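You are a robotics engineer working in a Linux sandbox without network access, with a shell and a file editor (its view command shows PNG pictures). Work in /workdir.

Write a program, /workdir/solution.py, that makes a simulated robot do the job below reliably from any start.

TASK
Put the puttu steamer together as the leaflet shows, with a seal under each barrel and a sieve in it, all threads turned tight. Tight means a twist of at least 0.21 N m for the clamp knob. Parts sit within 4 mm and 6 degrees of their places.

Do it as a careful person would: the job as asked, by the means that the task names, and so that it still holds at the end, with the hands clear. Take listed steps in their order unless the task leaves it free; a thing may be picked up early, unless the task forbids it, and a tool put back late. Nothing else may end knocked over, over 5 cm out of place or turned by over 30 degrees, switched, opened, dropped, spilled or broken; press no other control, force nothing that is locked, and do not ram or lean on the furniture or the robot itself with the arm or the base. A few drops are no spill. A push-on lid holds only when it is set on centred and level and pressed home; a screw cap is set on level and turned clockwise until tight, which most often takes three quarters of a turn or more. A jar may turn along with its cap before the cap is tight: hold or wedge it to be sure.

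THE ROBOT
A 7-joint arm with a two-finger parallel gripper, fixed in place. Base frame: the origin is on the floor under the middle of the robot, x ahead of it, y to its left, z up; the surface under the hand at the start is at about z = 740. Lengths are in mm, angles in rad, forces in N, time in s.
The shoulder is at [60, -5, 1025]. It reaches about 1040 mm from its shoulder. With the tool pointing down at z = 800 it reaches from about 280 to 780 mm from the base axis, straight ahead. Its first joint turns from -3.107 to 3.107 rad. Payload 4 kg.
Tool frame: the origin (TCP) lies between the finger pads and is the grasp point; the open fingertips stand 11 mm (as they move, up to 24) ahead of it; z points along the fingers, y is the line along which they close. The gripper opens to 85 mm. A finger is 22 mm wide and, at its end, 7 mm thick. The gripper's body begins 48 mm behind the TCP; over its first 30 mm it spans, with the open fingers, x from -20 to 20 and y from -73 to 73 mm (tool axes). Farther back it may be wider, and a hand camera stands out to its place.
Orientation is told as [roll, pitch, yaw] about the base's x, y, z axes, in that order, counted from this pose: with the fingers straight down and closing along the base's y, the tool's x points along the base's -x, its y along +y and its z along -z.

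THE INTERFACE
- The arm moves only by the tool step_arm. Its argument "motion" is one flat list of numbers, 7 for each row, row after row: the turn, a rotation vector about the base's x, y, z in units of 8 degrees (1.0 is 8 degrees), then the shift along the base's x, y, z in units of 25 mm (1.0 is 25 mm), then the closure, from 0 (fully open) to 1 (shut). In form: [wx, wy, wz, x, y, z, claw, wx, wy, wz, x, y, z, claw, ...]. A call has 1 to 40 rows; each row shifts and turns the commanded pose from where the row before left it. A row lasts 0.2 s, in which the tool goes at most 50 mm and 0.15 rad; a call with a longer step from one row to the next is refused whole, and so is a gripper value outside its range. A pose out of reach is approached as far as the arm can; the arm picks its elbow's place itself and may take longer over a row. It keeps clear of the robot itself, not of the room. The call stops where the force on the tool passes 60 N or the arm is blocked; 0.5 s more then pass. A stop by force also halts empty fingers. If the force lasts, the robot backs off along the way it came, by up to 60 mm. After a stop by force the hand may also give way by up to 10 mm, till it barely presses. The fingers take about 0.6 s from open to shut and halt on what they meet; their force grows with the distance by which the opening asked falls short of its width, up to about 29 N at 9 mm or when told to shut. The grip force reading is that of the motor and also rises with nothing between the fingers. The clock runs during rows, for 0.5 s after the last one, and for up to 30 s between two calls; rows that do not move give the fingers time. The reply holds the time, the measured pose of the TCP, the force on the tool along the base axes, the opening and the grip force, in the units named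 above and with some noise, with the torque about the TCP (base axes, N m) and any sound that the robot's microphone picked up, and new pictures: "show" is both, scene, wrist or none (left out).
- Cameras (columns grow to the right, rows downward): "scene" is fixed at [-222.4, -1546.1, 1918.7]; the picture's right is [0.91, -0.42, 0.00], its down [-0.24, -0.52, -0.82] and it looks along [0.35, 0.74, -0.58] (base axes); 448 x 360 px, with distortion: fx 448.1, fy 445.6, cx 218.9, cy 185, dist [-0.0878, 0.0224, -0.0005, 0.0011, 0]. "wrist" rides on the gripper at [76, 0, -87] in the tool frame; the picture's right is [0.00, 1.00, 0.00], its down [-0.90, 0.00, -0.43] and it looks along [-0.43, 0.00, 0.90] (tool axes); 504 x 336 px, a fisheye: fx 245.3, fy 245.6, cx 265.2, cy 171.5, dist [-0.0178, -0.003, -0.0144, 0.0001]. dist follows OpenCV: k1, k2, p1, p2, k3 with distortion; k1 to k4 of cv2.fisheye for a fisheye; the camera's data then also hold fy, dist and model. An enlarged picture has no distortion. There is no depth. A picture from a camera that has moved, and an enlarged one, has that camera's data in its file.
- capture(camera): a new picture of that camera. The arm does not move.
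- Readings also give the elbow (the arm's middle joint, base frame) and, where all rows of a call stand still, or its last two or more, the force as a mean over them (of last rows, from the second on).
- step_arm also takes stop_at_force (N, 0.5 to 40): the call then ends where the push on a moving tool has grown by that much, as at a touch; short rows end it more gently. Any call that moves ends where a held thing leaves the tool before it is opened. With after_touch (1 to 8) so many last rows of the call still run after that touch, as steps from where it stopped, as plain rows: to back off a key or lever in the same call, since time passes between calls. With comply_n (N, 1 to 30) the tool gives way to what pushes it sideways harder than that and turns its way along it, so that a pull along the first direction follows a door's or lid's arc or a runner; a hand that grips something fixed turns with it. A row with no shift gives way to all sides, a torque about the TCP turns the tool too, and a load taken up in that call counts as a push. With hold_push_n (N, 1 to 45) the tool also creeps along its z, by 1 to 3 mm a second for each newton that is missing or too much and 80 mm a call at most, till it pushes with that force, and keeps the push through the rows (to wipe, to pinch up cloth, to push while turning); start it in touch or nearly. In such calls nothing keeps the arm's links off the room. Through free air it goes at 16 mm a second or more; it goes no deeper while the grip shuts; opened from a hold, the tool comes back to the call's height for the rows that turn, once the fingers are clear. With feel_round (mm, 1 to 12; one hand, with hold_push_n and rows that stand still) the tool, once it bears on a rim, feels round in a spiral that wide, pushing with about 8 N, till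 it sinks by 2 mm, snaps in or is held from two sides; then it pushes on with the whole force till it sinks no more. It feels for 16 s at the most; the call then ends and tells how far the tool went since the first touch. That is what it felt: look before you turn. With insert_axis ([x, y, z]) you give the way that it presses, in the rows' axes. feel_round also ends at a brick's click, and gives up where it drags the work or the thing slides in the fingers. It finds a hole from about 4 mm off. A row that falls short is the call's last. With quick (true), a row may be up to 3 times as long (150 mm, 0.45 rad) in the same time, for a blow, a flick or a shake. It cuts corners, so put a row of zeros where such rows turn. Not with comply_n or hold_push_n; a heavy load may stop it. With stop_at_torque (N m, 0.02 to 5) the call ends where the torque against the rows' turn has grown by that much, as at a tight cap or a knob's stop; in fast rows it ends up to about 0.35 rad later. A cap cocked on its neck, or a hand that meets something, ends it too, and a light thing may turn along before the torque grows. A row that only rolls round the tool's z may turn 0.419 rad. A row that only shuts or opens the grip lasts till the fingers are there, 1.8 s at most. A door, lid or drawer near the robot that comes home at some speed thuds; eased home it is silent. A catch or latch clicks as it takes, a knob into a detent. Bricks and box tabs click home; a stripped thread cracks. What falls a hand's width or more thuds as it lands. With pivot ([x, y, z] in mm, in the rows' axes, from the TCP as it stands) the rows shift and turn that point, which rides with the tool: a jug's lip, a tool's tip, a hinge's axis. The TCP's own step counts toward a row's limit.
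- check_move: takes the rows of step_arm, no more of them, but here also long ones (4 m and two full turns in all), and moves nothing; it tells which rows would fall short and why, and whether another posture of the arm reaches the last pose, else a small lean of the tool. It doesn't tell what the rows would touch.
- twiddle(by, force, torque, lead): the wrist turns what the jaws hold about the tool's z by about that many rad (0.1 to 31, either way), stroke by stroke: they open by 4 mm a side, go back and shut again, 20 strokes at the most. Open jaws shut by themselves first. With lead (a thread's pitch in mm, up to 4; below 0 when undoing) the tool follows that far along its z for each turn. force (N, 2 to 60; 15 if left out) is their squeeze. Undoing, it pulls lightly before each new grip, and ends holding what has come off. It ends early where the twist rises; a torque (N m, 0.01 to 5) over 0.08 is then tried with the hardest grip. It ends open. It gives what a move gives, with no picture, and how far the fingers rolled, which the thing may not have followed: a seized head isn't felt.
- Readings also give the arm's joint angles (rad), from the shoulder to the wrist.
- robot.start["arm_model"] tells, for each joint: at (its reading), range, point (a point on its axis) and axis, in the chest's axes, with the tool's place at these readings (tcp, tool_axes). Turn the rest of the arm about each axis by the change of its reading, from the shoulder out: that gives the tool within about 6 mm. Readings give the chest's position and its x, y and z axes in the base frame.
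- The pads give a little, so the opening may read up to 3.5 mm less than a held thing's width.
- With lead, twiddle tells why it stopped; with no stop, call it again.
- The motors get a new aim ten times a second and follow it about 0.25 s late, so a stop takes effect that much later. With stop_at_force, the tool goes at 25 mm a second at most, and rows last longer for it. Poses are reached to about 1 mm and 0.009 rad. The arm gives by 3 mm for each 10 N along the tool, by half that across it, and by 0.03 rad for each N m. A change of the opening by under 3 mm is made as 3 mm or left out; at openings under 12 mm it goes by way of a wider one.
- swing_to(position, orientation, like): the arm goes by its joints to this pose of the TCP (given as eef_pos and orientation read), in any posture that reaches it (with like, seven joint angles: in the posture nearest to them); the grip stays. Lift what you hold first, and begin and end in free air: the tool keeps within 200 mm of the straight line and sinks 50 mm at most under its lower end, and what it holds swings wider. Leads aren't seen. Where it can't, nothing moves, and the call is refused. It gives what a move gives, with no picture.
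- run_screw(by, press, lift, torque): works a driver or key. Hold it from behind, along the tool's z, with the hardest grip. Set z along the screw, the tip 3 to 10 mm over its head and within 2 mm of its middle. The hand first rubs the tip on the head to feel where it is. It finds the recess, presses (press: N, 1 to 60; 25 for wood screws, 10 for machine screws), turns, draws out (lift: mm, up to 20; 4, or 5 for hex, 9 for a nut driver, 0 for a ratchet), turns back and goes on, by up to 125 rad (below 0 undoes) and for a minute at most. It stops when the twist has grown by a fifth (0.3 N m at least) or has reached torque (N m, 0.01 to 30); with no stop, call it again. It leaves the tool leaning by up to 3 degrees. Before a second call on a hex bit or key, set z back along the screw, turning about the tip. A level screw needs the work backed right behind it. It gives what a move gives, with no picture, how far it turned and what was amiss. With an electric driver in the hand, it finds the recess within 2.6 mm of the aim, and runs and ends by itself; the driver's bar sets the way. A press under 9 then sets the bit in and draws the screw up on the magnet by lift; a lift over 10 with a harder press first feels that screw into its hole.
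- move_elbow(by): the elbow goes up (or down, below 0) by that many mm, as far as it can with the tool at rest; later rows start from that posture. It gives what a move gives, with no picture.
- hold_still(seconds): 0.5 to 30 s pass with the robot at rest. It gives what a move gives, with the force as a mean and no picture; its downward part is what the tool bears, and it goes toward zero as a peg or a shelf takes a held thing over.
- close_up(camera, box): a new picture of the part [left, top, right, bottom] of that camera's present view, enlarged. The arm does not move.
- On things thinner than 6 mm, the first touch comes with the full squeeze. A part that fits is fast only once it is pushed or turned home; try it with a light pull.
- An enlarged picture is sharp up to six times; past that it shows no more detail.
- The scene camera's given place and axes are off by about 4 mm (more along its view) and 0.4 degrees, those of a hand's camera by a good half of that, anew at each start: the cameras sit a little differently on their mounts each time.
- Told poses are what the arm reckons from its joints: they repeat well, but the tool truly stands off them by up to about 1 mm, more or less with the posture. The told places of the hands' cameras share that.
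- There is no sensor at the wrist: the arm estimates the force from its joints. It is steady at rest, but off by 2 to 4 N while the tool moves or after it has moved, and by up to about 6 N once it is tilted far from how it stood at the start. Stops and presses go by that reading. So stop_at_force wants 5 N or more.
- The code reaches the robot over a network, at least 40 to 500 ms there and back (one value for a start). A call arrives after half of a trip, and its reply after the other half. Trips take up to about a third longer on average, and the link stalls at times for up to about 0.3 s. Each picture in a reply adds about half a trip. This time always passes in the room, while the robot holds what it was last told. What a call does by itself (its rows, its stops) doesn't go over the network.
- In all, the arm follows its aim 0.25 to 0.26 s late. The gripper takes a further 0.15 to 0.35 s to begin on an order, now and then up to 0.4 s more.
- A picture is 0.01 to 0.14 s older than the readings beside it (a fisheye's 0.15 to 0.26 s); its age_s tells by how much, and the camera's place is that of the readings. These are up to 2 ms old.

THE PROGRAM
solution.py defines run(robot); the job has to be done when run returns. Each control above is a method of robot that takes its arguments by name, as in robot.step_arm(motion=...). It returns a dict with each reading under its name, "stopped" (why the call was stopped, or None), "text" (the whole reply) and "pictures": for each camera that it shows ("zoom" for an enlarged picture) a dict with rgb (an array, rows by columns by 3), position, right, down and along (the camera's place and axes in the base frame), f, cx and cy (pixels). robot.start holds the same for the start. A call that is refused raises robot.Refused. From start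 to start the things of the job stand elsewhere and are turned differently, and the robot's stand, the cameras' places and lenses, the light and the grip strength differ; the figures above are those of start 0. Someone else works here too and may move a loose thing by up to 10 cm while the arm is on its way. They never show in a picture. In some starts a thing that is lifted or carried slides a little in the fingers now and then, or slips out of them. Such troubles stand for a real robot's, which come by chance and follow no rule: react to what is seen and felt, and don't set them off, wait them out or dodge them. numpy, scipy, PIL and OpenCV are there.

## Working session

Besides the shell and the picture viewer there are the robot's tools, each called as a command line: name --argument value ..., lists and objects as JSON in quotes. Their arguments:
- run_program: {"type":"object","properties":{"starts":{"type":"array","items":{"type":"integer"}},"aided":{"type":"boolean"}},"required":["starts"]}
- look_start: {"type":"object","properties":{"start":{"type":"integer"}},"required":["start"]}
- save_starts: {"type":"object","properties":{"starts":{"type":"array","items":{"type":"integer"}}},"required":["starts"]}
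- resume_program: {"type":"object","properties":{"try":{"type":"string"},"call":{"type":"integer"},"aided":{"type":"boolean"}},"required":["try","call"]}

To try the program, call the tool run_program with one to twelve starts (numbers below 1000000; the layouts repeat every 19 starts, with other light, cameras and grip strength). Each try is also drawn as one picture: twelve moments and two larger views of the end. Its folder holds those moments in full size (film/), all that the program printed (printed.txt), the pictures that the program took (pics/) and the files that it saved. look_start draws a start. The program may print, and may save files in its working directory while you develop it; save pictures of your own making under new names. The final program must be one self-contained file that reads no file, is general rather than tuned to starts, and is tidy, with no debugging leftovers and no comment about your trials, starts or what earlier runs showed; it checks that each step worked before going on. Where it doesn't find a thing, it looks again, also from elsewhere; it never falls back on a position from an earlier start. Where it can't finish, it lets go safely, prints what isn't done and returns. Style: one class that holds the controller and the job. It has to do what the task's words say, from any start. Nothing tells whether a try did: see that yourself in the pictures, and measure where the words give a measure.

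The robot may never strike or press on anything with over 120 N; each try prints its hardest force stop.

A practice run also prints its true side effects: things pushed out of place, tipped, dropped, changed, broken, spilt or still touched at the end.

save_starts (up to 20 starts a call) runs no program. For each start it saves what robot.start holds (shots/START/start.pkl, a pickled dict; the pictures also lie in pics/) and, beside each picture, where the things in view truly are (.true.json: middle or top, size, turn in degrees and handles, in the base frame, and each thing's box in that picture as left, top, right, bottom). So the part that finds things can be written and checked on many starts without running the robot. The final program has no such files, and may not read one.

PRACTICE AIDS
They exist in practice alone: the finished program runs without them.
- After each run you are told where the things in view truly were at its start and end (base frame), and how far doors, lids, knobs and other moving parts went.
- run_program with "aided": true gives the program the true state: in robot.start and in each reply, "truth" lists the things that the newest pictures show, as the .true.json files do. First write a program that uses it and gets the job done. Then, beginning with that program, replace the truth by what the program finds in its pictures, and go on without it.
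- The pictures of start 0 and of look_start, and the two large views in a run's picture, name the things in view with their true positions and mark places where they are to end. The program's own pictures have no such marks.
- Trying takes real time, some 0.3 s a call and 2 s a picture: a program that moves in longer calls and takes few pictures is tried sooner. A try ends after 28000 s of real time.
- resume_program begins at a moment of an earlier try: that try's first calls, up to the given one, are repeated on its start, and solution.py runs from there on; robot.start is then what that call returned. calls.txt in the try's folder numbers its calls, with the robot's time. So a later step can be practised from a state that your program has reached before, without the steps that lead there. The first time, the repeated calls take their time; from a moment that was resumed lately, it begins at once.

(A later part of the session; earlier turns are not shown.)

```bash
cd /workdir; ls; ls src tools; wc -l src/*.py solution.py; cat tools/mk.sh; ls runs | tail -30
```

```text
cal4.npy
exp.py
lib0.py
pics
runs
shots
solution.py
src
start0
tools
v
src:
dev.py
exp1.py
exp2.py
main.py
main_v1.py
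main_v2.py
main_v3.py

tools:
__pycache__
ba.py
cal1.py
det0.py
det1.py
geo.py
last.sh
m1.py
m2.py
m3.py
mk.sh
mont.py
rep.py
show.sh
t_b.py
t_chart.py
t_det.py
t_load.py
t_load2.py
t_stray.py
t_sus.py
t_sv.py
   118 src/dev.py
    12 src/exp1.py
    62 src/exp2.py
  1284 src/main.py
   943 src/main_v1.py
  1050 src/main_v2.py
  1160 src/main_v3.py
  1402 solution.py
  6031 total
cd /workdir; cat src/main.py src/dev.py > solution.py
[ -n "$1" ] && sed -i "s|^_RESUME = None|_RESUME = '/workdir/$1'|" solution.py
python3 -m pyflakes solution.py 2>/dev/null; python3 -c "import ast;ast.parse(open('solution.py').read())"; date
027_start1
027_start11
027_start12
027_start13
027_start14
027_start3
027_start5
027_start6
027_start7
027_start8
027_start9
028_start0
028_start10
028_start16
028_start3
028_start7
028_start9
029_start0
029_start13
029_start14
029_start15
029_start16
029_start18
029_start2
029_start4
029_start5
029_start6
029_start8
029_start9
030_start5
```

```bash
cd /workdir; sed -n 1,420p src/main.py
```

```text
"""Puts the puttu steamer together in the order of its leaflet.

Lengths are in mm, angles in rad. A part's pose is [x, y, z, tilt x, tilt y, turn] of the middle of its foot.
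"""
import itertools
from types import SimpleNamespace as Record

import cv2
import numpy as np
from scipy.optimize import least_squares
from scipy.spatial.transform import Rotation

TABLE = 740.0
CRUISE = TABLE + 150.0          # the empty hand travels above the tallest part
CARRY = TABLE + 55.0            # a load travels above the flat parts, and higher where it has to
THIRDS = np.arange(3) * 2 * np.pi / 3
CELL = 2.5                      # the pitch of the grid on which the table is charted

# The arm and its hand.
SHOULDER = np.array([60.0, 0.0, 1025.0])
UPPER_ARM, FOREARM, HAND = 420.8, 314.3, 309.5
DOWN = np.diag([-1.0, 1.0, -1.0])
CAMERA_PLACE = np.array([76.0, 0.0, -87.0])
CAMERA_AXES = np.array([[0.0, 1.0, 0.0], [-0.9028, 0.0, -0.4302], [-0.4302, 0.0, 0.9028]]).T
OPEN = 85.0
SWIVELS = (0.7, 5.6)            # the tool's yaw, counted from its azimuth, that the last joint allows

# The steamer; heights count from the table.
STUD_CIRCLE, STUD_TOP = 112.7, 103.0
NOZZLE_CIRCLE, NOZZLE_TOP = 53.35, 114.0
LIP_TOP, BARREL_TOP = 79.5, 231.5
THREAD_START, PITCH = 95.9, 1.25
TWIST_ASKED = 0.21
ROUNDS = 8                      # how often a step is tried

# What a pixel can look like.
MAT, WARM, RED, DARK, METAL, SOLID, BLACK = range(7)
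ALL, NEAR, FAR = 0, 1, -1
TOP, UNDERSIDE = 1, -1

# Per part: its size; where the fingers take it (wall: so far off its axis, hold: so high over its foot); the
# height of its foot where it first meets the steamer (entry), where the lowering ends (touch) and in place (seat);
# looks: rings (shade, inner radius, outer radius, height, shift to the camera) by which it is found from afar;
# edges: circles (radius, height, side on which the camera sees it) by which it is measured from nearby;
# body: its pieces (radius, bottom, top); marks: pieces (shade, radius, bottom, top, end from which they show) by
# which it is known in any pose, if their likeness reaches match; rests: the tilts at which it can lie on the table;
# girths: where it can be taken when it has tipped over (height on its axis, width there).
PARTS = {
    'boiler': Record(
        count=1, radius=101, height=80,
        looks=[(SOLID, 86, 96, 77, 0), (SOLID, 0, 80, 77, 0), (MAT, 106, 112, 77, 0)],
        edges=[(85.4, 74.5, ALL), (100.4, 79.0, FAR)]),
    'deck': Record(
        count=1, radius=98, height=30, wall=0, hold=6, width=8, opening=25, entry=103, touch=84, seat=84,
        looks=[(METAL, 82, 94, 4, 0), (SOLID, 0, 80, 4, 0), (MAT, 103, 110, 4, 0)],
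        edges=[(97.5, 4.0, FAR)],
        body=[(97.5, 0, 4)], rests=[0], girths=[(16, 8)], match=0.25,
        marks=[(METAL, 97.5, 4, 4, TOP)]),
    'gasket': Record(
        count=1, radius=95, height=9, wall=90.4, hold=3, width=9, opening=30, entry=80, touch=76.5, seat=74.5,
        looks=[(DARK, 88, 92, 4, 0), (MAT, 74, 80, 4, 0), (MAT, 100, 106, 4, 0)],
        edges=[(86.0, 9.0, NEAR), (85.8, 0.5, FAR), (95.1, 9.0, FAR), (94.8, 0.0, NEAR)],
        body=[(95, 0, 9)], rests=[0], girths=[(6, 9)], match=0.2,
        marks=[(DARK, 95, 0, 9, ALL)]),
    'seal': Record(
        count=3, radius=28.6, height=9, wall=24.9, hold=3, width=8, opening=19, entry=114, touch=111, seat=88,
        looks=[(WARM, 23, 28, 4, 0), (MAT, 0, 15, 4, 0), (MAT, 34, 39, 4, 0)],
        edges=[(22.6, 7.6, ALL), (22.6, 0.8, FAR), (28.6, 8.6, FAR), (28.6, 0.0, NEAR)],
        body=[(28.6, 0, 9)], rests=[0], girths=[(6, 8)], match=0.25,
        marks=[(WARM, 28.6, 0, 9, ALL)]),
    'lid': Record(
        count=3, radius=29.5, height=31, wall=0, hold=17, width=16, opening=34, entry=231.5, touch=219.7, seat=219.7,
        looks=[(METAL, 14, 26, 15, 0), (DARK, 0, 5, 26, 0), (MAT, 35, 39, 15, 0)],
        edges=[(27.7, 15.0, ALL), (29.5, 13.2, FAR), (5.9, 31.0, ALL), (8.0, 29.0, FAR), (8.0, 15.0, NEAR)],
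        body=[(29.5, 0, 15), (8, 15, 31)], rests=[0, 2.51, 3.14], girths=[(8, 59)], match=0.5,
        marks=[(SOLID, 29.5, 0, 0, UNDERSIDE), (SOLID, 29, 15, 15, TOP), (DARK, 8, 15, 31, TOP)]),
    'sieve': Record(
        count=3, radius=21.5, height=104, wall=0, hold=91, width=13, opening=32, entry=231.5, touch=133, seat=118.5,
        looks=[(METAL, 5, 18, 4, 0), (MAT, 26, 31, 4, 0), (METAL, 0, 3, 98, 0)],
        edges=[(21.5, 3.0, ALL), (4.4, 104.0, ALL)],
        body=[(21.5, 0, 3), (2.5, 3, 90), (6.5, 90, 104)], rests=[0, 1.73], girths=[(97, 13), (70, 5), (35, 5)], match=0.8,
        marks=[(METAL, 21.5, 0, 3, ALL), (METAL, 2.5, 8, 48, ALL), (METAL, 2.5, 48, 88, ALL), (METAL, 6.5, 90, 104, ALL)]),
    'weight': Record(
        count=1, radius=11, height=32, wall=0, hold=14, width=22, opening=40, entry=114, touch=96, seat=96,
        looks=[(RED, 0, 6, 26, 0), (MAT, 17, 22, 26, 0)],
        edges=[(7.9, 32.0, ALL), (10.9, 29.0, FAR), (10.9, 18.5, NEAR)],
        body=[(11, 0, 32)], rests=[0, 1.57, 3.14], girths=[(16, 22)], match=0.5,
        marks=[(SOLID, 11, 0, 32, ALL), (RED, 11, 18, 32, ALL)]),
    'knob': Record(
        count=3, radius=15, height=22, wall=0, hold=4, width=30, opening=48, entry=103, touch=95.9, seat=88,
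        looks=[(SOLID, 0, 11, 15, 0), (MAT, 22, 27, 15, 0)],
        edges=[(13.4, 21.5, ALL), (15.1, 0.0, NEAR), (14.9, 19.5, FAR)],
        body=[(15, 0, 22)], rests=[0, 1.57, 3.14], girths=[(12, 30)], match=0.25,
        marks=[(DARK, 15, 0, 22, ALL), (BLACK, 4, 0, 0, UNDERSIDE)]),
    'barrel': Record(
        count=3, radius=27, height=135, wall=0, hold=107, width=51, opening=70, entry=114, touch=96.6, seat=96.6,
        looks=[(WARM, 0, 4, 80, 27), (MAT, 0, 4, 15, 27), (METAL, 22, 26, 135, 0), (DARK, 0, 18, 135, 0)],
        edges=[(22.5, 134.6, ALL), (25.4, 134.8, FAR)],
        body=[(26, 0, 135)], rests=[0, 1.57, 3.14], girths=[(118, 51), (85, 53), (35, 51)], match=0.4,
        marks=[(SOLID, 24, 0, 135, ALL), (WARM, 26.5, 65, 105, ALL)]),
}
ORDER = ('gasket', 'deck', 'knob', 'weight', 'seal', 'barrel', 'sieve', 'lid')


class SteamerJob:
    """Finds the parts with the hand's camera, fits them one by one and checks each. Troubles are RuntimeErrors."""

    def __init__(self, robot):
        self.robot = robot
        self.lens = robot.start['pictures']['wrist']
        self.mount = np.zeros(6)        # correction of the camera's told place (mm) and axes (mrad)
        self.opening = OPEN
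        self.read(robot.start)
        self.aim = (self.position, self.rotation)
        self.facing = None              # azimuth of the table's middle
        self.mat_hue = None
        self.steamer = None
        self.leaflet = None
        self.inside = None              # over the grid: how far it is to the table's edge
        self.pictures = []              # of the latest survey
        self.loose = []
        self.load = None
        self.offered = False            # whether the part in work has been down at its seat
        self.fitted = dict.fromkeys(ORDER, 0)
        self.tight = False

    # ---------------------------------------------------------------- geometry

    @staticmethod
    def heading(angle):
        angle = np.asarray(angle, float)
        return np.stack([np.cos(angle), np.sin(angle), 0 * angle], -1)

    @staticmethod
    def up(height):
        return np.array([0.0, 0.0, height])

    @staticmethod
    def turn(vector):
        return Rotation.from_rotvec(vector).as_matrix()

    @staticmethod
    def azimuth(point):
        return np.arctan2(point[1] - SHOULDER[1], point[0] - SHOULDER[0])

    @staticmethod
    def radius(point):
        return np.hypot(point[0] - SHOULDER[0], point[1] - SHOULDER[1])

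    @staticmethod
    def within_third(angle):
        """The smallest turn that does the same to a thing with three like sides."""
        return (angle + np.pi / 3) % (2 * np.pi / 3) - np.pi / 3

    @staticmethod
    def fingertip(opening):
        """How far the fingertips stand ahead of the TCP."""
        return np.interp(opening, [0, 15, 30, 45, 60, 85], [24.0, 24.4, 23.5, 21.6, 18.8, 11.0])

    def orient(self, yaw, lean=0.0, side=0.0):
        """The tool's axes; lean is about the closing line and raises the camera."""
        return self.turn([0, 0, yaw]) @ self.turn([side, lean, 0]) @ DOWN

    def axes(self, pose):
        return self.turn([pose[3], pose[4], 0]) @ self.turn([0, 0, pose[5]])

    @staticmethod
    def pose_of(foot, axes):
        hinge = np.cross([0, 0, 1.0], axes[:, 2])
        size = max(np.linalg.norm(hinge), 1e-12)
        tilt = hinge / size * np.arctan2(size, axes[2, 2])
        level = Rotation.from_rotvec(-tilt).as_matrix() @ axes
        return np.array([*foot, *tilt[:2], np.arctan2(level[1, 0], level[0, 0])])

    def to_polar(self, position, rotation):
        """A tool pose as azimuth, radius, height, yaw from the azimuth, lean and side."""
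        *tilt, yaw = self.pose_of(position, rotation @ DOWN)[3:]
        side, lean, _ = self.turn([0, 0, -yaw]) @ [*tilt, 0]
        azimuth = self.azimuth(position)
        return np.array([azimuth, self.radius(position), position[2], (yaw - azimuth) % (2 * np.pi), lean, side])

    def from_polar(self, polar):
        azimuth, radius, height, swivel, lean, side = polar
        position = SHOULDER * [1, 1, 0] + radius * self.heading(azimuth) + self.up(height)
        return position, self.orient(azimuth + swivel, lean, side)

    def reachable(self, position, rotation):
        """Whether the arm, elbow up, gets there with its joints well inside their ranges."""
        wrist = position - HAND * rotation[:, 2] - SHOULDER
        span = np.linalg.norm(wrist)
        if not 243 < span < 720:
            return False
        rise = np.arcsin(wrist[2] / span) + np.arccos((UPPER_ARM**2 + span**2 - FOREARM**2) / (2 * UPPER_ARM * span))
        elbow = UPPER_ARM * (np.cos(rise) * self.heading(np.arctan2(wrist[1], wrist[0])) + self.up(np.sin(rise)))
        forearm = rotation.T @ (wrist - elbow) / FOREARM
        bend = np.arccos(min(forearm[2], 1.0))
        return bend < 0.3 or bend < 1.92 and abs(np.arctan2(forearm[1], forearm[0])) < 2.4

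    # ---------------------------------------------------------------- what is in the way

    def hand_points(self, opening):
        """Points on the fingers, their links, the wrist and the camera, in the tool's frame."""
        tip, half = self.fingertip(opening), opening / 2
        knuckle = 64 + 9 * opening / OPEN
        profile = [(11, half, tip), (11, half + 7, tip), (11, half + 9, tip - 18), (11, half + 14, tip - 36),
                   (14, half + 28, tip - 48), (16, (half + 28 + knuckle) / 2, (tip - 98) / 2), (20, knuckle, -50),
                   (20, knuckle, -78), (20, 0, -48), (20, 25, -48)]
        points = [[i * x, j * y, z] for x, y, z in profile for i in (-1, 0, 1) for j in (-1, 1)]
        points += [[45 * np.cos(a), 45 * np.sin(a), -z] for a in np.arange(12) * np.pi / 6
                   for z in (78, 110, 150, 200, 255, 310)]
        points += list(itertools.product((55, 76, 99), (-22, 0, 22), (-70, -115)))
        return np.array(points, float)

    def skin(self, kind):
        """Points on a part's surface, in its own frame."""
        ring = self.heading(np.arange(24) * np.pi / 12)
        points = [radius * ring + self.up(height) for radius, bottom, top in PARTS[kind].body
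                  for height in np.linspace(bottom, top, 2 + int((top - bottom) / 25))]
        return np.vstack(points + ([radius * ring for radius in (30, 65, STUD_CIRCLE + 13)] if kind == 'deck' else []))

    def columns(self, things):
        """Upright cylinders (x, y, radius, top) that enclose these parts."""
        found = []
        for thing in things:
            part, (x, y, z), angle = PARTS[thing.kind], thing.pose[:3], thing.pose[5]
            if np.hypot(*thing.pose[3:5]) > 0.1:
                found += [(*point[:2], 6, point[2] + 2) for point in self.skin(thing.kind)[::2] @ self.axes(thing.pose).T + [x, y, z]]
            elif thing.kind == 'deck':
                found += [(x, y, part.radius, z + 4), (x, y, 4, z + part.height)]
                found += [(x + u, y + v, 13, z + 4) for u, v, _ in STUD_CIRCLE * self.heading(angle + THIRDS)]
                found += [(x + u, y + v, 22, z + part.height) for u, v, _ in NOZZLE_CIRCLE * self.heading(angle + np.pi / 3 + THIRDS)]
            else:
                found.append((x, y, part.radius, z + part.height))
        return np.reshape(found, (-1, 4))

    def installed(self, kinds=ORDER):
        return [Record(kind=kind, pose=self.seat(kind, index)) for kind in kinds for index in range(self.fitted[kind])]

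    def obstacles(self, but=None):
        """The robot's column and all that is on the table, as upright cylinders."""
        found = [(*SHOULDER[:2], 75, TABLE + 360)]
        if self.steamer is not None:
            middle, angle = self.steamer[:3], self.steamer[5]
            found.append((*middle[:2], PARTS['boiler'].radius, TABLE + LIP_TOP))
            found += [(*stud[:2], 13, TABLE + STUD_TOP) for stud in middle + STUD_CIRCLE * self.heading(angle + THIRDS)]
            bearings = angle + np.add.outer([-np.pi / 2, np.pi / 2], [-0.24, 0, 0.24]).ravel()
            found += [(*handle[:2], 18, TABLE + 70) for handle in middle + 120 * self.heading(bearings)]
        return np.vstack([found, self.columns([thing for thing in self.loose if thing is not but] + self.installed())])

    def gaps(self, points, obstacles):
        """The least distance of these points from each obstacle and from the leaflet."""
        beside = np.linalg.norm(points[:, None, :2] - obstacles[:, :2], axis=2) - obstacles[:, 2]
        above = points[:, 2:] - obstacles[:, 3]
        outside = np.hypot(beside.clip(0), above.clip(0))
        gaps = np.where(outside > 0, outside, np.maximum(beside, above)).min(0)
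        if self.leaflet is None:
            return gaps
        depth, across, height = ((points - self.leaflet[:3]) @ self.axes(self.leaflet)).T
        faces = [0.45 * height - 0.89 * depth, abs(across) - 213, height - 270, depth - 280]
        return np.append(gaps, np.max(faces, 0).min())

    def bulk(self, opening, load):
        """Points on the hand and its load, in the tool's frame."""
        points = self.hand_points(opening)
        return np.vstack([points, self.skin(load.kind) @ load.axes.T + load.foot]) if load else points

    def lifted(self, position, rotation, floor=None):
        """The lowest position, from this one up, at which hand and load are clear of everything."""
        points = self.bulk(self.load.width if self.load else self.opening, self.load) @ rotation.T + position
        obstacles = self.obstacles()[1:]
        rise = max(0.0, (floor or (CARRY if self.load else CRUISE)) - points[:, 2].min())
        while len(obstacles) and self.gaps(points + self.up(rise), obstacles).min() < 16:
            rise += 8
        return position + self.up(rise)

    def crowding(self, position, rotation, opening, obstacles):
        gaps = self.gaps(self.hand_points(opening) @ rotation.T + position, obstacles)
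        return np.sum((22 - gaps).clip(0) ** 2) / 20 + 10 * np.sum((4 - gaps).clip(0))

    # ---------------------------------------------------------------- motion

    def read(self, reply):
        self.reply = reply
        self.position = np.array(reply['eef_pos'], float)
        self.rotation = Rotation.from_euler('xyz', reply['orientation']).as_matrix() @ DOWN
        return reply

    def command(self, control, **arguments):
        try:
            return self.read(getattr(self.robot, control)(**arguments))
        except self.robot.Refused as refusal:
            self.aim = (self.position, self.rotation)
            raise RuntimeError(f'{control} was refused: {refusal}') from refusal

    def here(self):
        """The commanded pose in polar form, its yaw on the branch that the last joint is on."""
        polar = self.to_polar(*self.aim)
        polar[3] += 2 * np.pi * np.round((self.reply['joint angles'][6] + np.pi - polar[3]) / (2 * np.pi))
        return polar

    @staticmethod
    def subdivide(corners, step, turn):
        way = []
        for start, goal in zip(corners, corners[1:]):
            change = goal - start
            length = np.linalg.norm([change[0] * max(start[1], goal[1]), change[1], change[2]])
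            angle = np.linalg.norm([change[0] + change[3], change[4], change[5]])
            count = int(np.ceil(max(length / step, angle / turn) - 1e-6))
            way += [start + change * (i + 1) / count for i in range(count)]
        return way

    def follow(self, way, **guard):
        """Moves through polar poses, a row each. Says whether a guard ended it; any other stop is a trouble."""
        poses = [self.from_polar(polar) for polar in way]
        for first in range(0, len(poses), 40):
            rows = []
            for position, rotation in poses[first:first + 40]:
                rows += [*Rotation.from_matrix(rotation @ self.aim[1].T).as_rotvec() / np.radians(8),
                         *(position - self.aim[0]) / 25, 1 - self.opening / OPEN]
                self.aim = (position, rotation)
            stopped = self.command('step_arm', motion=[float(value) for value in rows], **guard)['stopped']
            short = np.linalg.norm(self.position - self.aim[0]) > 12 and 'out of reach' in self.reply['text']
            self.track(bool(stopped), bool(guard))
            if self.load and not self.holding():
                raise RuntimeError(f'the {self.load.kind} left the fingers')
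            if short or stopped and not guard:
                raise RuntimeError(stopped or 'the arm fell short')
            if stopped:
                return True
        return False

    def track(self, stopped, guarded):
        """Keeps the reckoned aim in step with where the arm is."""
        position, rotation = self.aim
        shift = self.position - position
        twist = Rotation.from_matrix(self.rotation @ rotation.T).as_rotvec()
        share = 0.0 if guarded else 0.2
        shift[:2] *= 1 if np.linalg.norm(shift[:2]) > 1.5 else share
        shift[2] *= 1 if stopped or abs(shift[2]) > 1.5 else share
        twist *= 1 if np.linalg.norm(twist) > 0.015 else share
        self.aim = (position + shift, self.turn(twist) @ rotation)

    def move(self, position, rotation=None, step=30.0, **guard):
        start = self.here()
        goal = self.to_polar(position, self.aim[1] if rotation is None else rotation)
        goal[3] += 2 * np.pi * np.round((start[3] - goal[3]) / (2 * np.pi))
        return self.follow(self.subdivide([start, goal], step, 0.14) + [goal] * (1 if guard else 2), **guard)

    def lower(self, height, force, step=2.0):
        """Goes straight down; says whether it touched something on the way."""
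        return self.move(np.append(self.aim[0][:2], height), step=step, stop_at_force=force)

    def rise(self, by):
        self.move(self.aim[0] + self.up(by))

    def withdraw(self):
        self.move(self.lifted(*self.aim))

    def raise_elbow(self):
        """The elbow swivels out of the upright as the arm works; brings it back in free air."""
        wrist = self.position - HAND * self.rotation[:, 2]
        if abs((self.reply['elbow'] - SHOULDER) @ self.heading(self.azimuth(wrist) + np.pi / 2)) > 130:
            self.withdraw()
            self.command('move_elbow', by=400)
            self.aim = (self.position, self.rotation)

    def travel(self, position, rotation, opening=None):
        """Goes straight up, across above everything, swinging on a circle short of the leaflet, and straight down.
        The fingers change to a new opening only once they are clear."""
        if opening not in (None, self.opening):
            self.withdraw()
            self.opening = opening
        self.raise_elbow()
        start, goal = self.here(), self.to_polar(position, rotation)
        corners, step = [start, goal], 30 if self.load else 40
        if abs(goal[0] - start[0]) > 0.2 or abs(goal[3:] - start[3:]).max() > 0.3:
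            inner = [np.minimum(polar, [np.inf, 540, np.inf, np.inf, 0.5, np.inf]) for polar in corners]
            corners = [start, *inner, goal]
        way = [start.copy(), *self.subdivide(corners, step, 0.14)]
        needed = [self.lifted(*self.from_polar(polar * [1, 1, 0, 1, 1, 1]))[2] for polar in way]
        for index, polar in enumerate(way):
            polar[2] = max(min(max(needed[:index + 3]), max(needed[max(index - 2, 0):])), 0 if self.load else polar[2])
            while polar[2] > needed[index] + 8 and not self.reachable(*self.from_polar(polar)):
                polar[2] -= 8
        way[0][2], way[-1][2] = max(way[0][2], start[2]), max(way[-1][2], goal[2])
        legs = [start, way[0]], way, [way[-1], goal]
        self.follow([polar for leg in legs for polar in self.subdivide(leg, 1.2 * step, 0.145) + [leg[-1]]] + [goal])

    def set_fingers(self, opening):
        self.opening = opening
        return self.command('step_arm', motion=[0.0] * 6 + [1 - opening / OPEN])['grip_width']

    def holding(self):
        return abs(self.reply['grip_width'] - self.load.width) < min(4.5, 0.6 * self.load.width)

    def release(self, opening):
        self.load = None
        self.set_fingers(opening)

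    # ---------------------------------------------------------------- the camera

    def camera(self, picture):
        left, _, right = np.linalg.svd(np.array([picture['right'], picture['down'], picture['along']]).T)
        axes = left @ right
        return picture['position'] + axes @ self.mount[:3], axes @ self.turn(self.mount[3:] / 1000)

    def project(self, picture, points):
        origin, axes = self.camera(picture)
        rays = (points - origin) @ axes
        if picture.get('model') != 'fisheye':
            return rays[..., :2] / rays[..., 2:] * picture['f'] + [picture['cx'], picture['cy']]
        off_axis = np.maximum(np.hypot(rays[..., :1], rays[..., 1:2]), 1e-9)
        angle = np.minimum(np.arctan2(off_axis, rays[..., 2:]), 1.4)
        bent = angle * np.polyval([*picture['dist'][::-1], 1], angle**2)
        return rays[..., :2] / off_axis * bent * [picture['f'], picture['fy']] + [picture['cx'], picture['cy']]

    @staticmethod
    def sample(image, pixels):
        grid = pixels.reshape(-1, pixels.shape[-2], 2).astype(np.float32)
        return cv2.remap(image, grid, None, cv2.INTER_LINEAR).reshape(pixels.shape[:-1] + image.shape[2:])
```

```bash
cd /workdir; sed -n 420,850p src/main.py
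```

```text
        return cv2.remap(image, grid, None, cv2.INTER_LINEAR).reshape(pixels.shape[:-1] + image.shape[2:])

    def snap(self):
        return self.robot.capture(camera='wrist')['pictures']['wrist']

    def zoom(self, points):
        """An enlarged picture that holds these points, or the whole picture if they fill much of it."""
        right, down, along = (self.rotation @ CAMERA_AXES).T
        view = dict(self.lens, position=self.position + self.rotation @ CAMERA_PLACE, right=right, down=down, along=along)
        pixels = self.project(view, points)
        middle, half = (pixels.max(0) + pixels.min(0)) / 2, max(np.ptp(pixels, axis=0).max() / 2, 36)
        size = self.lens['rgb'].shape[1::-1]
        box = np.clip([middle - half, middle + half], 0, size)
        if half > 135 or np.ptp(box, axis=0).min() < 20:
            return self.snap()
        return self.robot.close_up(camera='wrist', box=[float(value) for value in box.ravel()])['pictures']['zoom']

    def view_pose(self, target, distance, swivel=np.pi, lean=0.0, floor=TABLE + 50):
        """A clear, reachable pose from which the camera looks at the target; it slants outward if it has to."""
        azimuth = self.azimuth(target)
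        for slant in (0, 0.1, -0.1, 0.2, -0.2, 0.3, 0.45, 0.6):
            rotation = self.turn(slant * self.heading(azimuth - np.pi / 2)) @ self.orient(azimuth + swivel, lean)
            for extra in (0, 30, 60, 100, 150):
                position = target - rotation @ (CAMERA_PLACE + (distance + extra) * CAMERA_AXES[:, 2])
                clear = self.lifted(position, rotation, floor)[2] == position[2]
                if clear and self.reachable(position, rotation):
                    return position, rotation
        return None

    def look_at(self, target, distance, lean=0.35):
        """Takes the camera above the target, with the fingers out of its view."""
        view = self.view_pose(target, distance, lean=lean)
        if view is None:
            raise RuntimeError('no view from above is free')
        self.travel(*view, OPEN)

    # ---------------------------------------------------------------- finding things from afar

    @staticmethod
    def hue(rgb):
        return np.log((rgb[..., 0] + 5.0) / (rgb[..., 1] + 5.0))

    def shades(self, picture):
        """How much each pixel looks like each shade; the last layer marks pixels that the open hand leaves free."""
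        def ramp(values, none, full):
            return np.clip((values - none) / (full - none), 0, 1)

        rgb = cv2.GaussianBlur(picture['rgb'].astype(np.float32), (0, 0), 0.6)
        rows, columns = np.indices(rgb.shape[:2])
        u, v = abs(columns - picture['cx']) / picture['f'], (rows - picture['cy']) / picture['fy']
        fingers = np.interp(u, [0.27, 0.28, 0.46, 0.6, 0.8, 1], [0.4, 0.12, 0.12, 0.3, 0.3, 0.5])
        free = (np.hypot(u, v) < 1) & (v < fingers)
        hue, light = self.hue(rgb), rgb[..., 1]
        mat, warm = ramp(hue / self.mat_hue, 0.3, 0.7), ramp(hue, 0.15, 0.35)
        weight = (mat * free).astype(np.float32)
        mat_light = (cv2.GaussianBlur(weight * light, (0, 0), 20) + 1) / (cv2.GaussianBlur(weight, (0, 0), 20) + 0.01)
        grey = (1 - mat) * (1 - warm)
        layers = [mat, warm, ramp(hue, 0.5, 0.8), grey * ramp(light / mat_light, 0.85, 0.65),
                  grey * ramp(light / mat_light, 0.5, 0.7), 1 - mat, ramp(light / mat_light, 0.28, 0.12), free]
        return [layer.astype(np.float32) for layer in layers]

    def chart(self, views, grid, shade, height, shift=0):
        """A shade over a level grid, as a mean over the views; near views count more."""
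        total, weights = 0.0, 0.03
        coarse = cv2.resize(grid, None, fx=0.125, fy=0.125, interpolation=cv2.INTER_AREA) + self.up(height)
        for picture, shades in views:
            sight = picture['position'] - coarse
            toward = sight * [1, 1, 0] / (np.linalg.norm(sight[..., :2], axis=2, keepdims=True) + 1e-6)
            pixels = cv2.resize(self.project(picture, coarse + shift * toward), grid.shape[1::-1])
            weight = (450 / np.linalg.norm(sight, axis=2)) ** 4
            if shift:
                weight = weight * np.clip(np.linalg.norm(sight[..., :2], axis=2) / 100 - 0.7, 0, 1)
            weight = cv2.resize(weight, grid.shape[1::-1]) * self.sample(shades[-1], pixels)
            total, weights = total + weight * self.sample(shades[shade], pixels), weights + weight
        return (total / weights).astype(np.float32)

    def grid(self, pitch=CELL):
        steps = (np.arange(int(2000 / pitch) // 8 * 8) + 0.5) * pitch - 1000
        x, y = np.meshgrid(SHOULDER[0] + steps, SHOULDER[1] + steps)
        return np.dstack([x, y, np.full_like(x, TABLE)])

    def best_match(self, chart, grid, poses, pattern):
        """The pose (x, y, turn) at which groups of points (shade, height, points) agree best with the charts."""
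        score = 1.0
        for shade, height, points in pattern:
            spots = poses[:, :1] + 1j * poses[:, 1:2] + np.exp(1j * poses[:, 2:]) * np.ravel(points)
            cells = (np.dstack([spots.real, spots.imag]) - grid[0, 0, :2]) / (grid[0, 1, 0] - grid[0, 0, 0])
            cells = np.clip(np.round(cells).astype(int), 0, len(grid) - 1)
            score = score * (0.05 + chart(shade, height)[cells[..., 1], cells[..., 0]].mean(1))
        x, y, angle = poses[np.argmax(score)]
        return np.array([x, y, TABLE, 0, 0, angle]), np.max(score)

    def detect(self, pictures):
        """Updates the table's outline, the boiler, the leaflet and the parts that stand on the table."""
        grid, views, charts = self.grid(), [(picture, self.shades(picture)) for picture in pictures], {}

        def chart(shade, height, shift=0):
            if (shade, height, shift) not in charts:
                charts[shade, height, shift] = self.chart(views, grid, shade, height, shift)
            return charts[shade, height, shift]

        def away(pose):
            return np.hypot(grid[..., 0] - pose[0], grid[..., 1] - pose[1])

        _, labels, sizes, _ = cv2.connectedComponentsWithStats((chart(MAT, 4) > 0.8).astype(np.uint8))
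        mat = labels == 1 + np.argmax(sizes[1:, cv2.CC_STAT_AREA])
        on_table = np.zeros(mat.shape, np.uint8)
        cv2.fillConvexPoly(on_table, cv2.convexHull(cv2.findNonZero(mat.astype(np.uint8))), 1)
        self.inside = CELL * cv2.distanceTransform(on_table, cv2.DIST_L2, 5)

        self.loose, taken = [], []
        for kind, part in PARTS.items():
            wanted = part.count - self.fitted.get(kind, 0)
            score = (self.inside > (25 if kind == 'barrel' else 5)).astype(np.float32)
            for shade, inner, outer, height, shift in part.looks if wanted else []:
                steps = np.arange(-int(outer / CELL), int(outer / CELL) + 1) * CELL
                distance = np.hypot(*np.meshgrid(steps, steps))
                ring = ((inner <= distance) & (distance <= outer)).astype(np.float32)
                score *= cv2.filter2D(chart(shade, height, shift), -1, ring / ring.sum()).clip(0)
            if kind == 'boiler' and self.steamer is not None:
                score[away(self.steamer) < 4] *= 2
            for pose, radius in taken:
                score[away(pose) < radius + part.radius - 5] = 0
            for _ in range(wanted):
                cell = np.unravel_index(score.argmax(), score.shape)
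                if score[cell] < (0.5 if kind in ('knob', 'sieve') else 0.25):
                    break
                pose = np.append(grid[cell], [0, 0, 0])
                self.loose.append(Record(kind=kind, pose=pose, stray=False))
                taken.append((pose, part.radius))
                score[away(pose) < 2 * part.radius - 5] = 0

        lugs = STUD_CIRCLE * np.exp(1j * THIRDS)[:, None] + [-6, 6, -7j, 7j]
        handles = np.array([[128j], [-128j]]) + np.arange(-24, 25, 8)
        patterns = {'boiler': [(METAL, 77, lugs), (DARK, 60, handles)], 'deck': [(METAL, 4, lugs)]}
        for thing in self.loose:
            if thing.kind in patterns:
                poses = np.array([[*thing.pose[:2], angle] for angle in np.arange(0, 2 * np.pi, 0.01)])
                thing.pose = self.best_match(chart, grid, poses, patterns[thing.kind])[0]
        if self.loose and self.loose[0].kind == 'boiler':
            pose = self.loose.pop(0).pose
            if self.fitted['deck']:
                pose[5] = self.steamer[5]
            if not self.fitted['gasket'] or np.linalg.norm(pose[:2] - self.steamer[:2]) > 5:
                self.steamer = pose
            if not self.fitted['gasket']:
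                self.find_leaflet(chart, grid)

    def missing(self):
        """The kinds of which not all parts are known."""
        return [kind for kind in ORDER if self.fitted[kind] + sum(thing.kind == kind for thing in self.loose) < PARTS[kind].count]

    def find_leaflet(self, chart, grid):
        """The leaflet stands behind the boiler: finds the middle and the direction of its lower edge."""
        azimuth = self.azimuth(self.steamer)
        edge, ends = 1j * np.linspace(-200, 200, 15), np.array([[-1j], [1j]])
        pattern = [(SOLID, 4, edge + 8), (MAT, 4, edge - 8), (SOLID, 4, 202 * ends + [8, 16]), (MAT, 4, 222 * ends + [0, 8])]
        tried = [(*(self.steamer[:3] + self.turn([0, 0, azimuth]) @ [behind, beside, 0])[:2], azimuth + angle)
                 for behind in range(110, 420, 8) for beside in range(-300, 301, 10) for angle in [0]]
        poses = (np.array(tried)[:, None] + np.outer(np.arange(-0.7, 0.71, 0.035), [0, 0, 1])).reshape(-1, 3)
        pose, score = self.best_match(chart, grid, poses, pattern)
        if score > 0.3:
            self.leaflet = pose

    def overview(self, azimuth, radius):
        """A picture from high above of the table round this place."""
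        station = max(radius, 380)
        rotation = self.orient(azimuth + np.pi, 0.44 - np.arctan2(station - radius, 480))
        camera = SHOULDER * [1, 1, 0] + station * self.heading(azimuth) + self.up(TABLE + 480)
        goal = self.to_polar(camera - rotation @ CAMERA_PLACE, rotation)
        if self.steamer is not None:
            self.travel(*self.from_polar(goal), OPEN)
        else:
            self.raise_elbow()
            start = self.here()
            raised = np.maximum(start, [-np.inf, 0, goal[2], -np.inf, -np.inf, -np.inf])
            self.follow(self.subdivide([start, raised, goal], 48, 0.145) + [goal] * 2)
        return self.snap()

    def survey(self):
        """Looks the whole table over, and again from other places while something is missing."""
        pictures = self.pictures = []
        if self.facing is None:
            self.facing, grid = self.azimuth(self.position), self.grid(25)
            for _ in range(2):
                pictures.append(self.overview(self.facing, 330))
                hues = self.hue(np.array([picture['rgb'] for picture in pictures]))
                self.mat_hue = np.median(hues[hues < -0.2])
                mat = self.chart([(picture, self.shades(picture)) for picture in pictures], grid, MAT, 0)
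                self.facing = self.azimuth(grid[mat > 0.8].mean(0))
        else:
            pictures.append(self.overview(self.facing, 330))
        for stations in ([(0.8, 300), (0.85, 630), (0.28, 650), (-0.28, 650), (-0.85, 630), (-0.8, 300)],
                         [(-1.15, 480), (-0.55, 480), (0, 250), (0, 520), (0.55, 480), (1.15, 480)]):
            pictures += [self.overview(self.facing + angle, radius) for angle, radius in stations]
            self.detect(pictures)
            if self.steamer is not None and not self.missing():
                break
        if self.steamer is None:
            raise RuntimeError('the boiler is not to be seen')

    # ---------------------------------------------------------------- finding strays

    def suspects(self):
        """Places on the table where the survey shows something that no known thing explains, the plainest first."""
        ring = self.heading(np.arange(16) * np.pi / 8)
        solids = [np.vstack([[x, y, z] + (radius + 7) * ring for z in (TABLE, top + 5)]) for x, y, radius, top in self.obstacles()]
        if self.leaflet is not None:
            corners = [[depth, side, height] for depth, height in ((-12, 0), (130, 285), (295, 0)) for side in (-225, 225)]
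            solids.append(corners @ self.axes(self.leaflet).T + self.leaflet[:3])
        grid, views = self.grid(), [(picture, self.shades(picture)) for picture in self.pictures]
        for (picture, shades), solid in itertools.product(views, solids):
            edges = np.linspace(solid[:, None], solid[None], 5).reshape(-1, 3)
            cv2.fillConvexPoly(shades[-1], cv2.convexHull(self.project(picture, edges).astype(np.int32)), 0)
        unexplained = cv2.GaussianBlur(self.chart(views, grid, SOLID, 8) * (self.inside > 12), (0, 0), 12 / CELL)
        places = []
        while unexplained.max() > 0.1 and len(places) < 5:
            places.append(grid[np.unravel_index(unexplained.argmax(), unexplained.shape)])
            unexplained[np.linalg.norm(grid - places[-1], axis=2) < 70] = 0
        return places

    def likeness(self, views, kind, middles, axes, slack):
        """How well the marks of a part with these middles and axes stand out in the views, give or take some slack."""
        ends = np.array([-0.6, -0.2, 0.2, 0.6] + 6 * [1] + [0.6, 0.2, -0.2, -0.6] + 6 * [-1])[:, None]
        angles = np.concatenate([np.zeros(4), np.linspace(0.25, np.pi - 0.25, 6)])
        angles = np.append(angles, angles + np.pi)[:, None]
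        part, total = PARTS[kind], 0.0
        for picture, shades in views:
            sight = picture['position'] - middles
            facing = np.sum(sight * axes, 1) / np.linalg.norm(sight, axis=1)
            across = np.cross(axes, sight)
            across /= np.linalg.norm(across, axis=1, keepdims=True)
            along = np.cross(axes, across) * np.sign(facing)[:, None]
            rim = np.cos(angles) * across[:, None] + np.sin(angles) * along[:, None]
            for shade, radius, bottom, top, end in part.marks:
                inner, outer = (middles[:, None] + max(radius + grow, radius / 4) * rim + axes[:, None] * (
                    (top + bottom - part.height) / 2 + max((top - bottom) / 2 + grow, 0) * ends) for grow in (-2.5, 3 + slack))
                spread = cv2.dilate(shades[shade] * shades[-1], np.ones((2 * int(slack) + 1,) * 2))
                contrast = self.sample(spread, self.project(picture, inner)) * (
                    1 - 0.7 * self.sample(shades[shade], self.project(picture, outer)))
                total = total + (np.clip(0.3 + 2 * end * facing, 0, 1) if end else 1) * (contrast.mean(1) - 0.3)
        return total / len(views)

    def match_stray(self, views, kind, place, reach):
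        """The likeliest pose of a part near this place, by trying poses at random and then round the best ones."""
        part, random = PARTS[kind], np.random.default_rng(0)
        known = self.columns([thing for thing in self.loose + self.installed() if thing.kind not in ('gasket', 'deck')])
        rests, steepest = np.array(part.rests), np.pi if len(part.rests) > 1 else np.pi / 2
        # A try is x, y, the height of the lowest point over the table, the tilt and its direction.
        tries = random.uniform([*place[:2] - reach, 0, 0, -np.pi], [*place[:2] + reach, 1.2 * reach, steepest, np.pi], (12000, 5))
        for spread in 0.82 ** np.arange(16):
            resting = random.random(len(tries)) < 0.4
            tries[:, 2:4] = np.clip(tries[:, 2:4], 0, [np.inf, steepest])
            tries[resting, 2:4] = np.outer(rests[abs(tries[resting, 3:4] - rests).argmin(1)], [0, 1])
            axes = np.sin(tries[:, 3:4]) * self.heading(tries[:, 4]) + np.cos(tries[:, 3:4]) * self.up(1)
            depth = np.max([radius * np.sin(tries[:, 3]) + (part.height / 2 - height) * axes[:, 2]
                            for radius, *heights in part.body for height in heights], 0)
            middles = np.column_stack([tries[:, :2], TABLE + tries[:, 2] + depth])
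            scores = self.likeness(views, kind, middles, axes, 8 * spread) + 0.04 * resting
            scores -= np.any((np.linalg.norm(middles[:, None, :2] - known[:, :2], axis=2) < known[:, 2])
                             & (middles[:, 2:] < known[:, 3] + 5), 1)
            order = np.argsort(-scores)
            tries = tries[random.choice(order[:int(20 + 200 * spread)], 1500)]
            tries += random.normal(size=tries.shape) * spread * [10, 10, 10, 0.4, 0.4] * random.random((1500, 1))
            tries[:150, 3:] = np.column_stack([np.pi - tries[:150, 3], tries[:150, 4] + np.pi])
            tries[150:300, 3:] = random.uniform([0, -np.pi], [steepest, np.pi], (150, 2))
        axis, hinge = axes[order[0]], np.cross(self.up(1), axes[order[0]])
        tilt = hinge * np.arccos(axis[2]) / max(np.linalg.norm(hinge), 1e-9)
        return np.array([*middles[order[0]] - axis * part.height / 2, *tilt[:2], 0]), scores[order[0]]

    def examine(self, place, reach):
        """Looks at a place from several sides for the parts that are missing."""
        views = []
        for swivel, lean in ((np.pi, 0), (np.pi + 2.1, 0), (np.pi - 1, -0.3), (np.pi - 2.1, 0)):
            view = self.view_pose(place + self.up(15), 240, swivel, lean, CRUISE)
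            if view is not None:
                self.travel(*view, OPEN)
                picture = self.snap()
                views.append((picture, self.shades(picture)))
        for kind in self.missing() if len(views) > 1 else []:
            part = PARTS[kind]
            pose, score = self.match_stray(views, kind, place, reach + max(part.radius, part.height / 2))
            if score > part.match:
                stray = kind == 'deck' or np.hypot(*pose[3:5]) > 0.12 or pose[2] > TABLE + 5
                self.loose.append(Record(kind=kind, pose=pose if stray else np.array([*pose[:2], TABLE, 0, 0, 0]), stray=stray))

    def take_stock(self):
        """Surveys the table. Parts that have moved may have tipped over too, so it looks for those from nearby."""
        before, first = self.loose, self.steamer is None
        self.survey()
        moved = [thing for thing in self.loose if not first and thing.kind not in ('gasket', 'deck') and not any(
            old.kind == thing.kind and not old.stray and np.linalg.norm(old.pose[:2] - thing.pose[:2]) < 9 for old in before)]
        self.forget(*moved)
        places = [(place, 25) for place in (self.suspects() if self.missing() else []) + [thing.pose[:3] for thing in moved]]
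        for place, reach in places + [(self.steamer[:3] + self.up(LIP_TOP), 125)]:
            if self.missing():
                self.examine(place, reach)

    def forget(self, *things):
        self.loose = [other for other in self.loose if not any(other is thing for thing in things)]

    # ---------------------------------------------------------------- measuring from nearby

    def circle(self, radius, height, side=ALL, middle=(0, 0, 0)):
        """Rows of point, outward normal and side along a level circle."""
        count = int(np.clip(4 * radius, 24, 120))
        normals = self.heading(np.arange(count) * 2 * np.pi / count)
        return np.column_stack([radius * normals + middle + self.up(height), normals, np.full(count, side)])

    def outline(self, kind):
        if kind == 'stud':
            return self.circle(2.9, STUD_TOP)
        if kind == 'nozzle':
            return self.circle(5.45, NOZZLE_TOP)
        rows = [self.circle(*edge) for edge in PARTS[kind].edges]
        if kind == 'deck':
            for index, nozzle in enumerate(NOZZLE_CIRCLE * self.heading(THIRDS + np.pi / 3)):
                top = [(5.45, 30), (22.5, 147.2), (27.7, 150.7)][sum(index < self.fitted[on] for on in ('barrel', 'lid'))]
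                rows += 2 * [self.circle(*top, ALL, nozzle)]
        if kind == 'boiler':
            rows += [[*self.turn([0, 0, angle]) @ [along, 10 * side, 76], *self.heading(angle + side * np.pi / 2), ALL]
                     for angle in THIRDS for side in (-1, 1) for along in np.linspace(106, 122, 12)]
        return np.vstack(rows)

    def fit(self, picture, outline, pose, spans, slack):
        """Fits an outline to the picture's edges: a search within spans of the pose, then least squares with the
        pose's likely errors (slack). Returns the pose and the share of the outline that lies on an edge."""
        pose, spans, slack = (np.array(values, float) for values in (pose, spans, slack))
        origin, axes = self.camera(picture)[0], self.axes(pose)
        facing = np.sum((outline[:, 3:6] @ axes.T) * (origin - pose[:3] - outline[:, :3] @ axes.T), 1)
        outline = outline[outline[:, 6] * facing >= 0]

        def pixels(at):
            return self.project(picture, outline[:, :3] @ self.axes(at).T + at[:3])

        def across(at):
            tangents = np.cross([0, 0, 1], outline[:, 3:6])
            along = self.project(picture, (outline[:, :3] + 0.1 * tangents) @ self.axes(at).T + at[:3]) - pixels(at)
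            return along[:, ::-1] * [1, -1] / np.linalg.norm(along, axis=1, keepdims=True)

        rgb = picture['rgb'].astype(np.float32)
        seen = np.all((pixels(pose) > 4) & (pixels(pose) < np.array(rgb.shape[1::-1]) - 5), 1)
        if seen.sum() < 12:
            return pose, 0.0
        outline = outline[seen]
        scale = picture['f'] / np.median((outline[:, :3] @ axes.T + pose[:3] - origin) @ self.camera(picture)[1][:, 2])

        def step_heights(places, normals, width):
            """How much the colour changes across an edge at these pixels, as a share of the brightness."""
            smooth = cv2.GaussianBlur(rgb, (0, 0), 0.7 * width)
            ahead, behind = (self.sample(smooth, places + sign * width * normals) for sign in (1, -1))
            change = np.linalg.norm(ahead - behind, axis=-1) * (ahead.any(-1) & behind.any(-1))
            return change, change / (np.linalg.norm(ahead + behind, axis=-1) / 2 + 25)

        best, lever = pose.copy(), np.linalg.norm(outline[:, :2], axis=1).max()
        units = np.array([1, 1, 1, lever, lever, lever])
        reach = spans * units
        while reach.max() > 0.6:
            pitch = reach.max() / {1: 30, 2: 12}.get(np.count_nonzero(reach), 6)
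            steps = [np.arange(-np.ceil(span / pitch), np.ceil(span / pitch) + 1) * pitch for span in reach]
            tries = np.array(list(itertools.product(*steps))) / units
            turned = {tuple(angles): outline[:, :3] @ self.axes(best + [0, 0, 0, *angles]).T
                      for angles in np.unique(tries[:, 3:], axis=0)}
            places = self.project(picture, np.array([turned[tuple(t[3:])] + best[:3] + t[:3] for t in tries]))
            contrast = step_heights(places, across(best), max(1.0, 0.6 * pitch * scale))[1]
            best += tries[np.argmax(np.mean(contrast / (contrast + 0.15), 1))]
            reach = (spans > 0) * 1.5 * pitch * (pitch > 0.45)

        free, share = slack > 0, 0.0
        for window in (1.5, 0.9, 0.7):
            normals, offsets = across(best), np.linspace(-1, 1, 41) * max(window * scale, 2.0)
            places = pixels(best)[:, None] + offsets[:, None] * normals[:, None]
            change, contrast = step_heights(places, normals[:, None], max(0.9, 0.25 * scale))
            peak, rows = change.argmax(1), np.arange(len(outline))
            found = (contrast[rows, peak] > 0.06) & (peak > 0) & (peak < 40)
            edges, grain = places[rows, peak], max(0.2 * scale, 0.35)

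            def misfit(values):
                at = best.copy()
                at[free] = values
                return np.sum((pixels(at) - edges) * normals, 1)[found] / grain

            def residuals(values):
                errors = misfit(values)
                return np.append(np.sign(errors) * np.sqrt(np.log1p(errors**2)), 2 * (values - pose[free]) / slack[free])

            best[free] = least_squares(residuals, best[free], x_scale=slack[free]).x
            share = np.sum(abs(misfit(best[free])) < 1.7) / len(outline)
        return best, share

    def measure(self, kind, pose, spans, slack):
        """Takes a close picture of a thing that is about at this pose and fits its outline."""
        outline = self.outline(kind)
        points = outline[:, :3] @ self.axes(pose).T + pose[:3]
        margins = (np.array(spans[:3]) + 3) * np.vstack([np.eye(3), -np.eye(3)])
        picture = self.zoom((points[:, None] + margins).reshape(-1, 3))
        return (*self.fit(picture, outline, pose, spans, slack), picture)

    def calibrate(self):
        """Finds how the camera sits on its mount from views of the deck's three holes."""
        deck = self.choose('deck')
        holes = NOZZLE_CIRCLE * self.heading(THIRDS + np.pi / 3) + self.up(30)
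        sights = []
        for distance, swivel, lean in ((250, np.pi, 0.44), (180, 2.1, 0), (180, 0.9, 0), (330, 2.4, 0),
                                       (200, np.pi, -0.3), (180, 4.1, 0), (180, 5.3, 0)):
            view = self.view_pose(deck.pose[:3] + self.up(30), distance, swivel, lean)
            if view is None:
                continue
            self.travel(*view)
            pose, share, picture = self.measure('deck', deck.pose, [12, 12, 0, 0, 0, 0.06], [20, 20, 5, 0.02, 0.02, 1])
            if share < 0.45:
                raise RuntimeError('the deck is not where it was')
            sights.append((picture, self.project(picture, holes @ self.axes(pose).T + pose[:3])))
        if len(sights) < 4:
            raise RuntimeError('too few views of the deck are free')

        def residuals(values):
            self.mount = values[:6]
            points = holes @ self.turn([0, 0, values[8]]).T + [*values[6:8], TABLE + values[9]]
            errors = [(self.project(picture, points) - seen).ravel() / picture['f'] * 1000 for picture, seen in sights]
            return np.concatenate([*errors, values[:6] / [3, 3, 3, 5, 5, 5], values[9:] / 0.7])

        result = least_squares(residuals, [0, 0, 0, 0, 0, 0, *deck.pose[[0, 1, 5]], 0], loss='soft_l1', f_scale=2)
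        if np.sqrt(np.mean(residuals(result.x) ** 2)) > 4:
            self.mount = np.zeros(6)
            raise RuntimeError('the views of the deck disagree')

    def measure_boiler(self):
        """Finds the boiler's middle and the direction of its studs from right above."""
        self.look_at(self.steamer[:3] + self.up(LIP_TOP), 290)
        pose, share, _ = self.measure('boiler', self.steamer, [8, 8, 0, 0, 0, 0.05], [10, 10, 0, 0, 0, 1])
```

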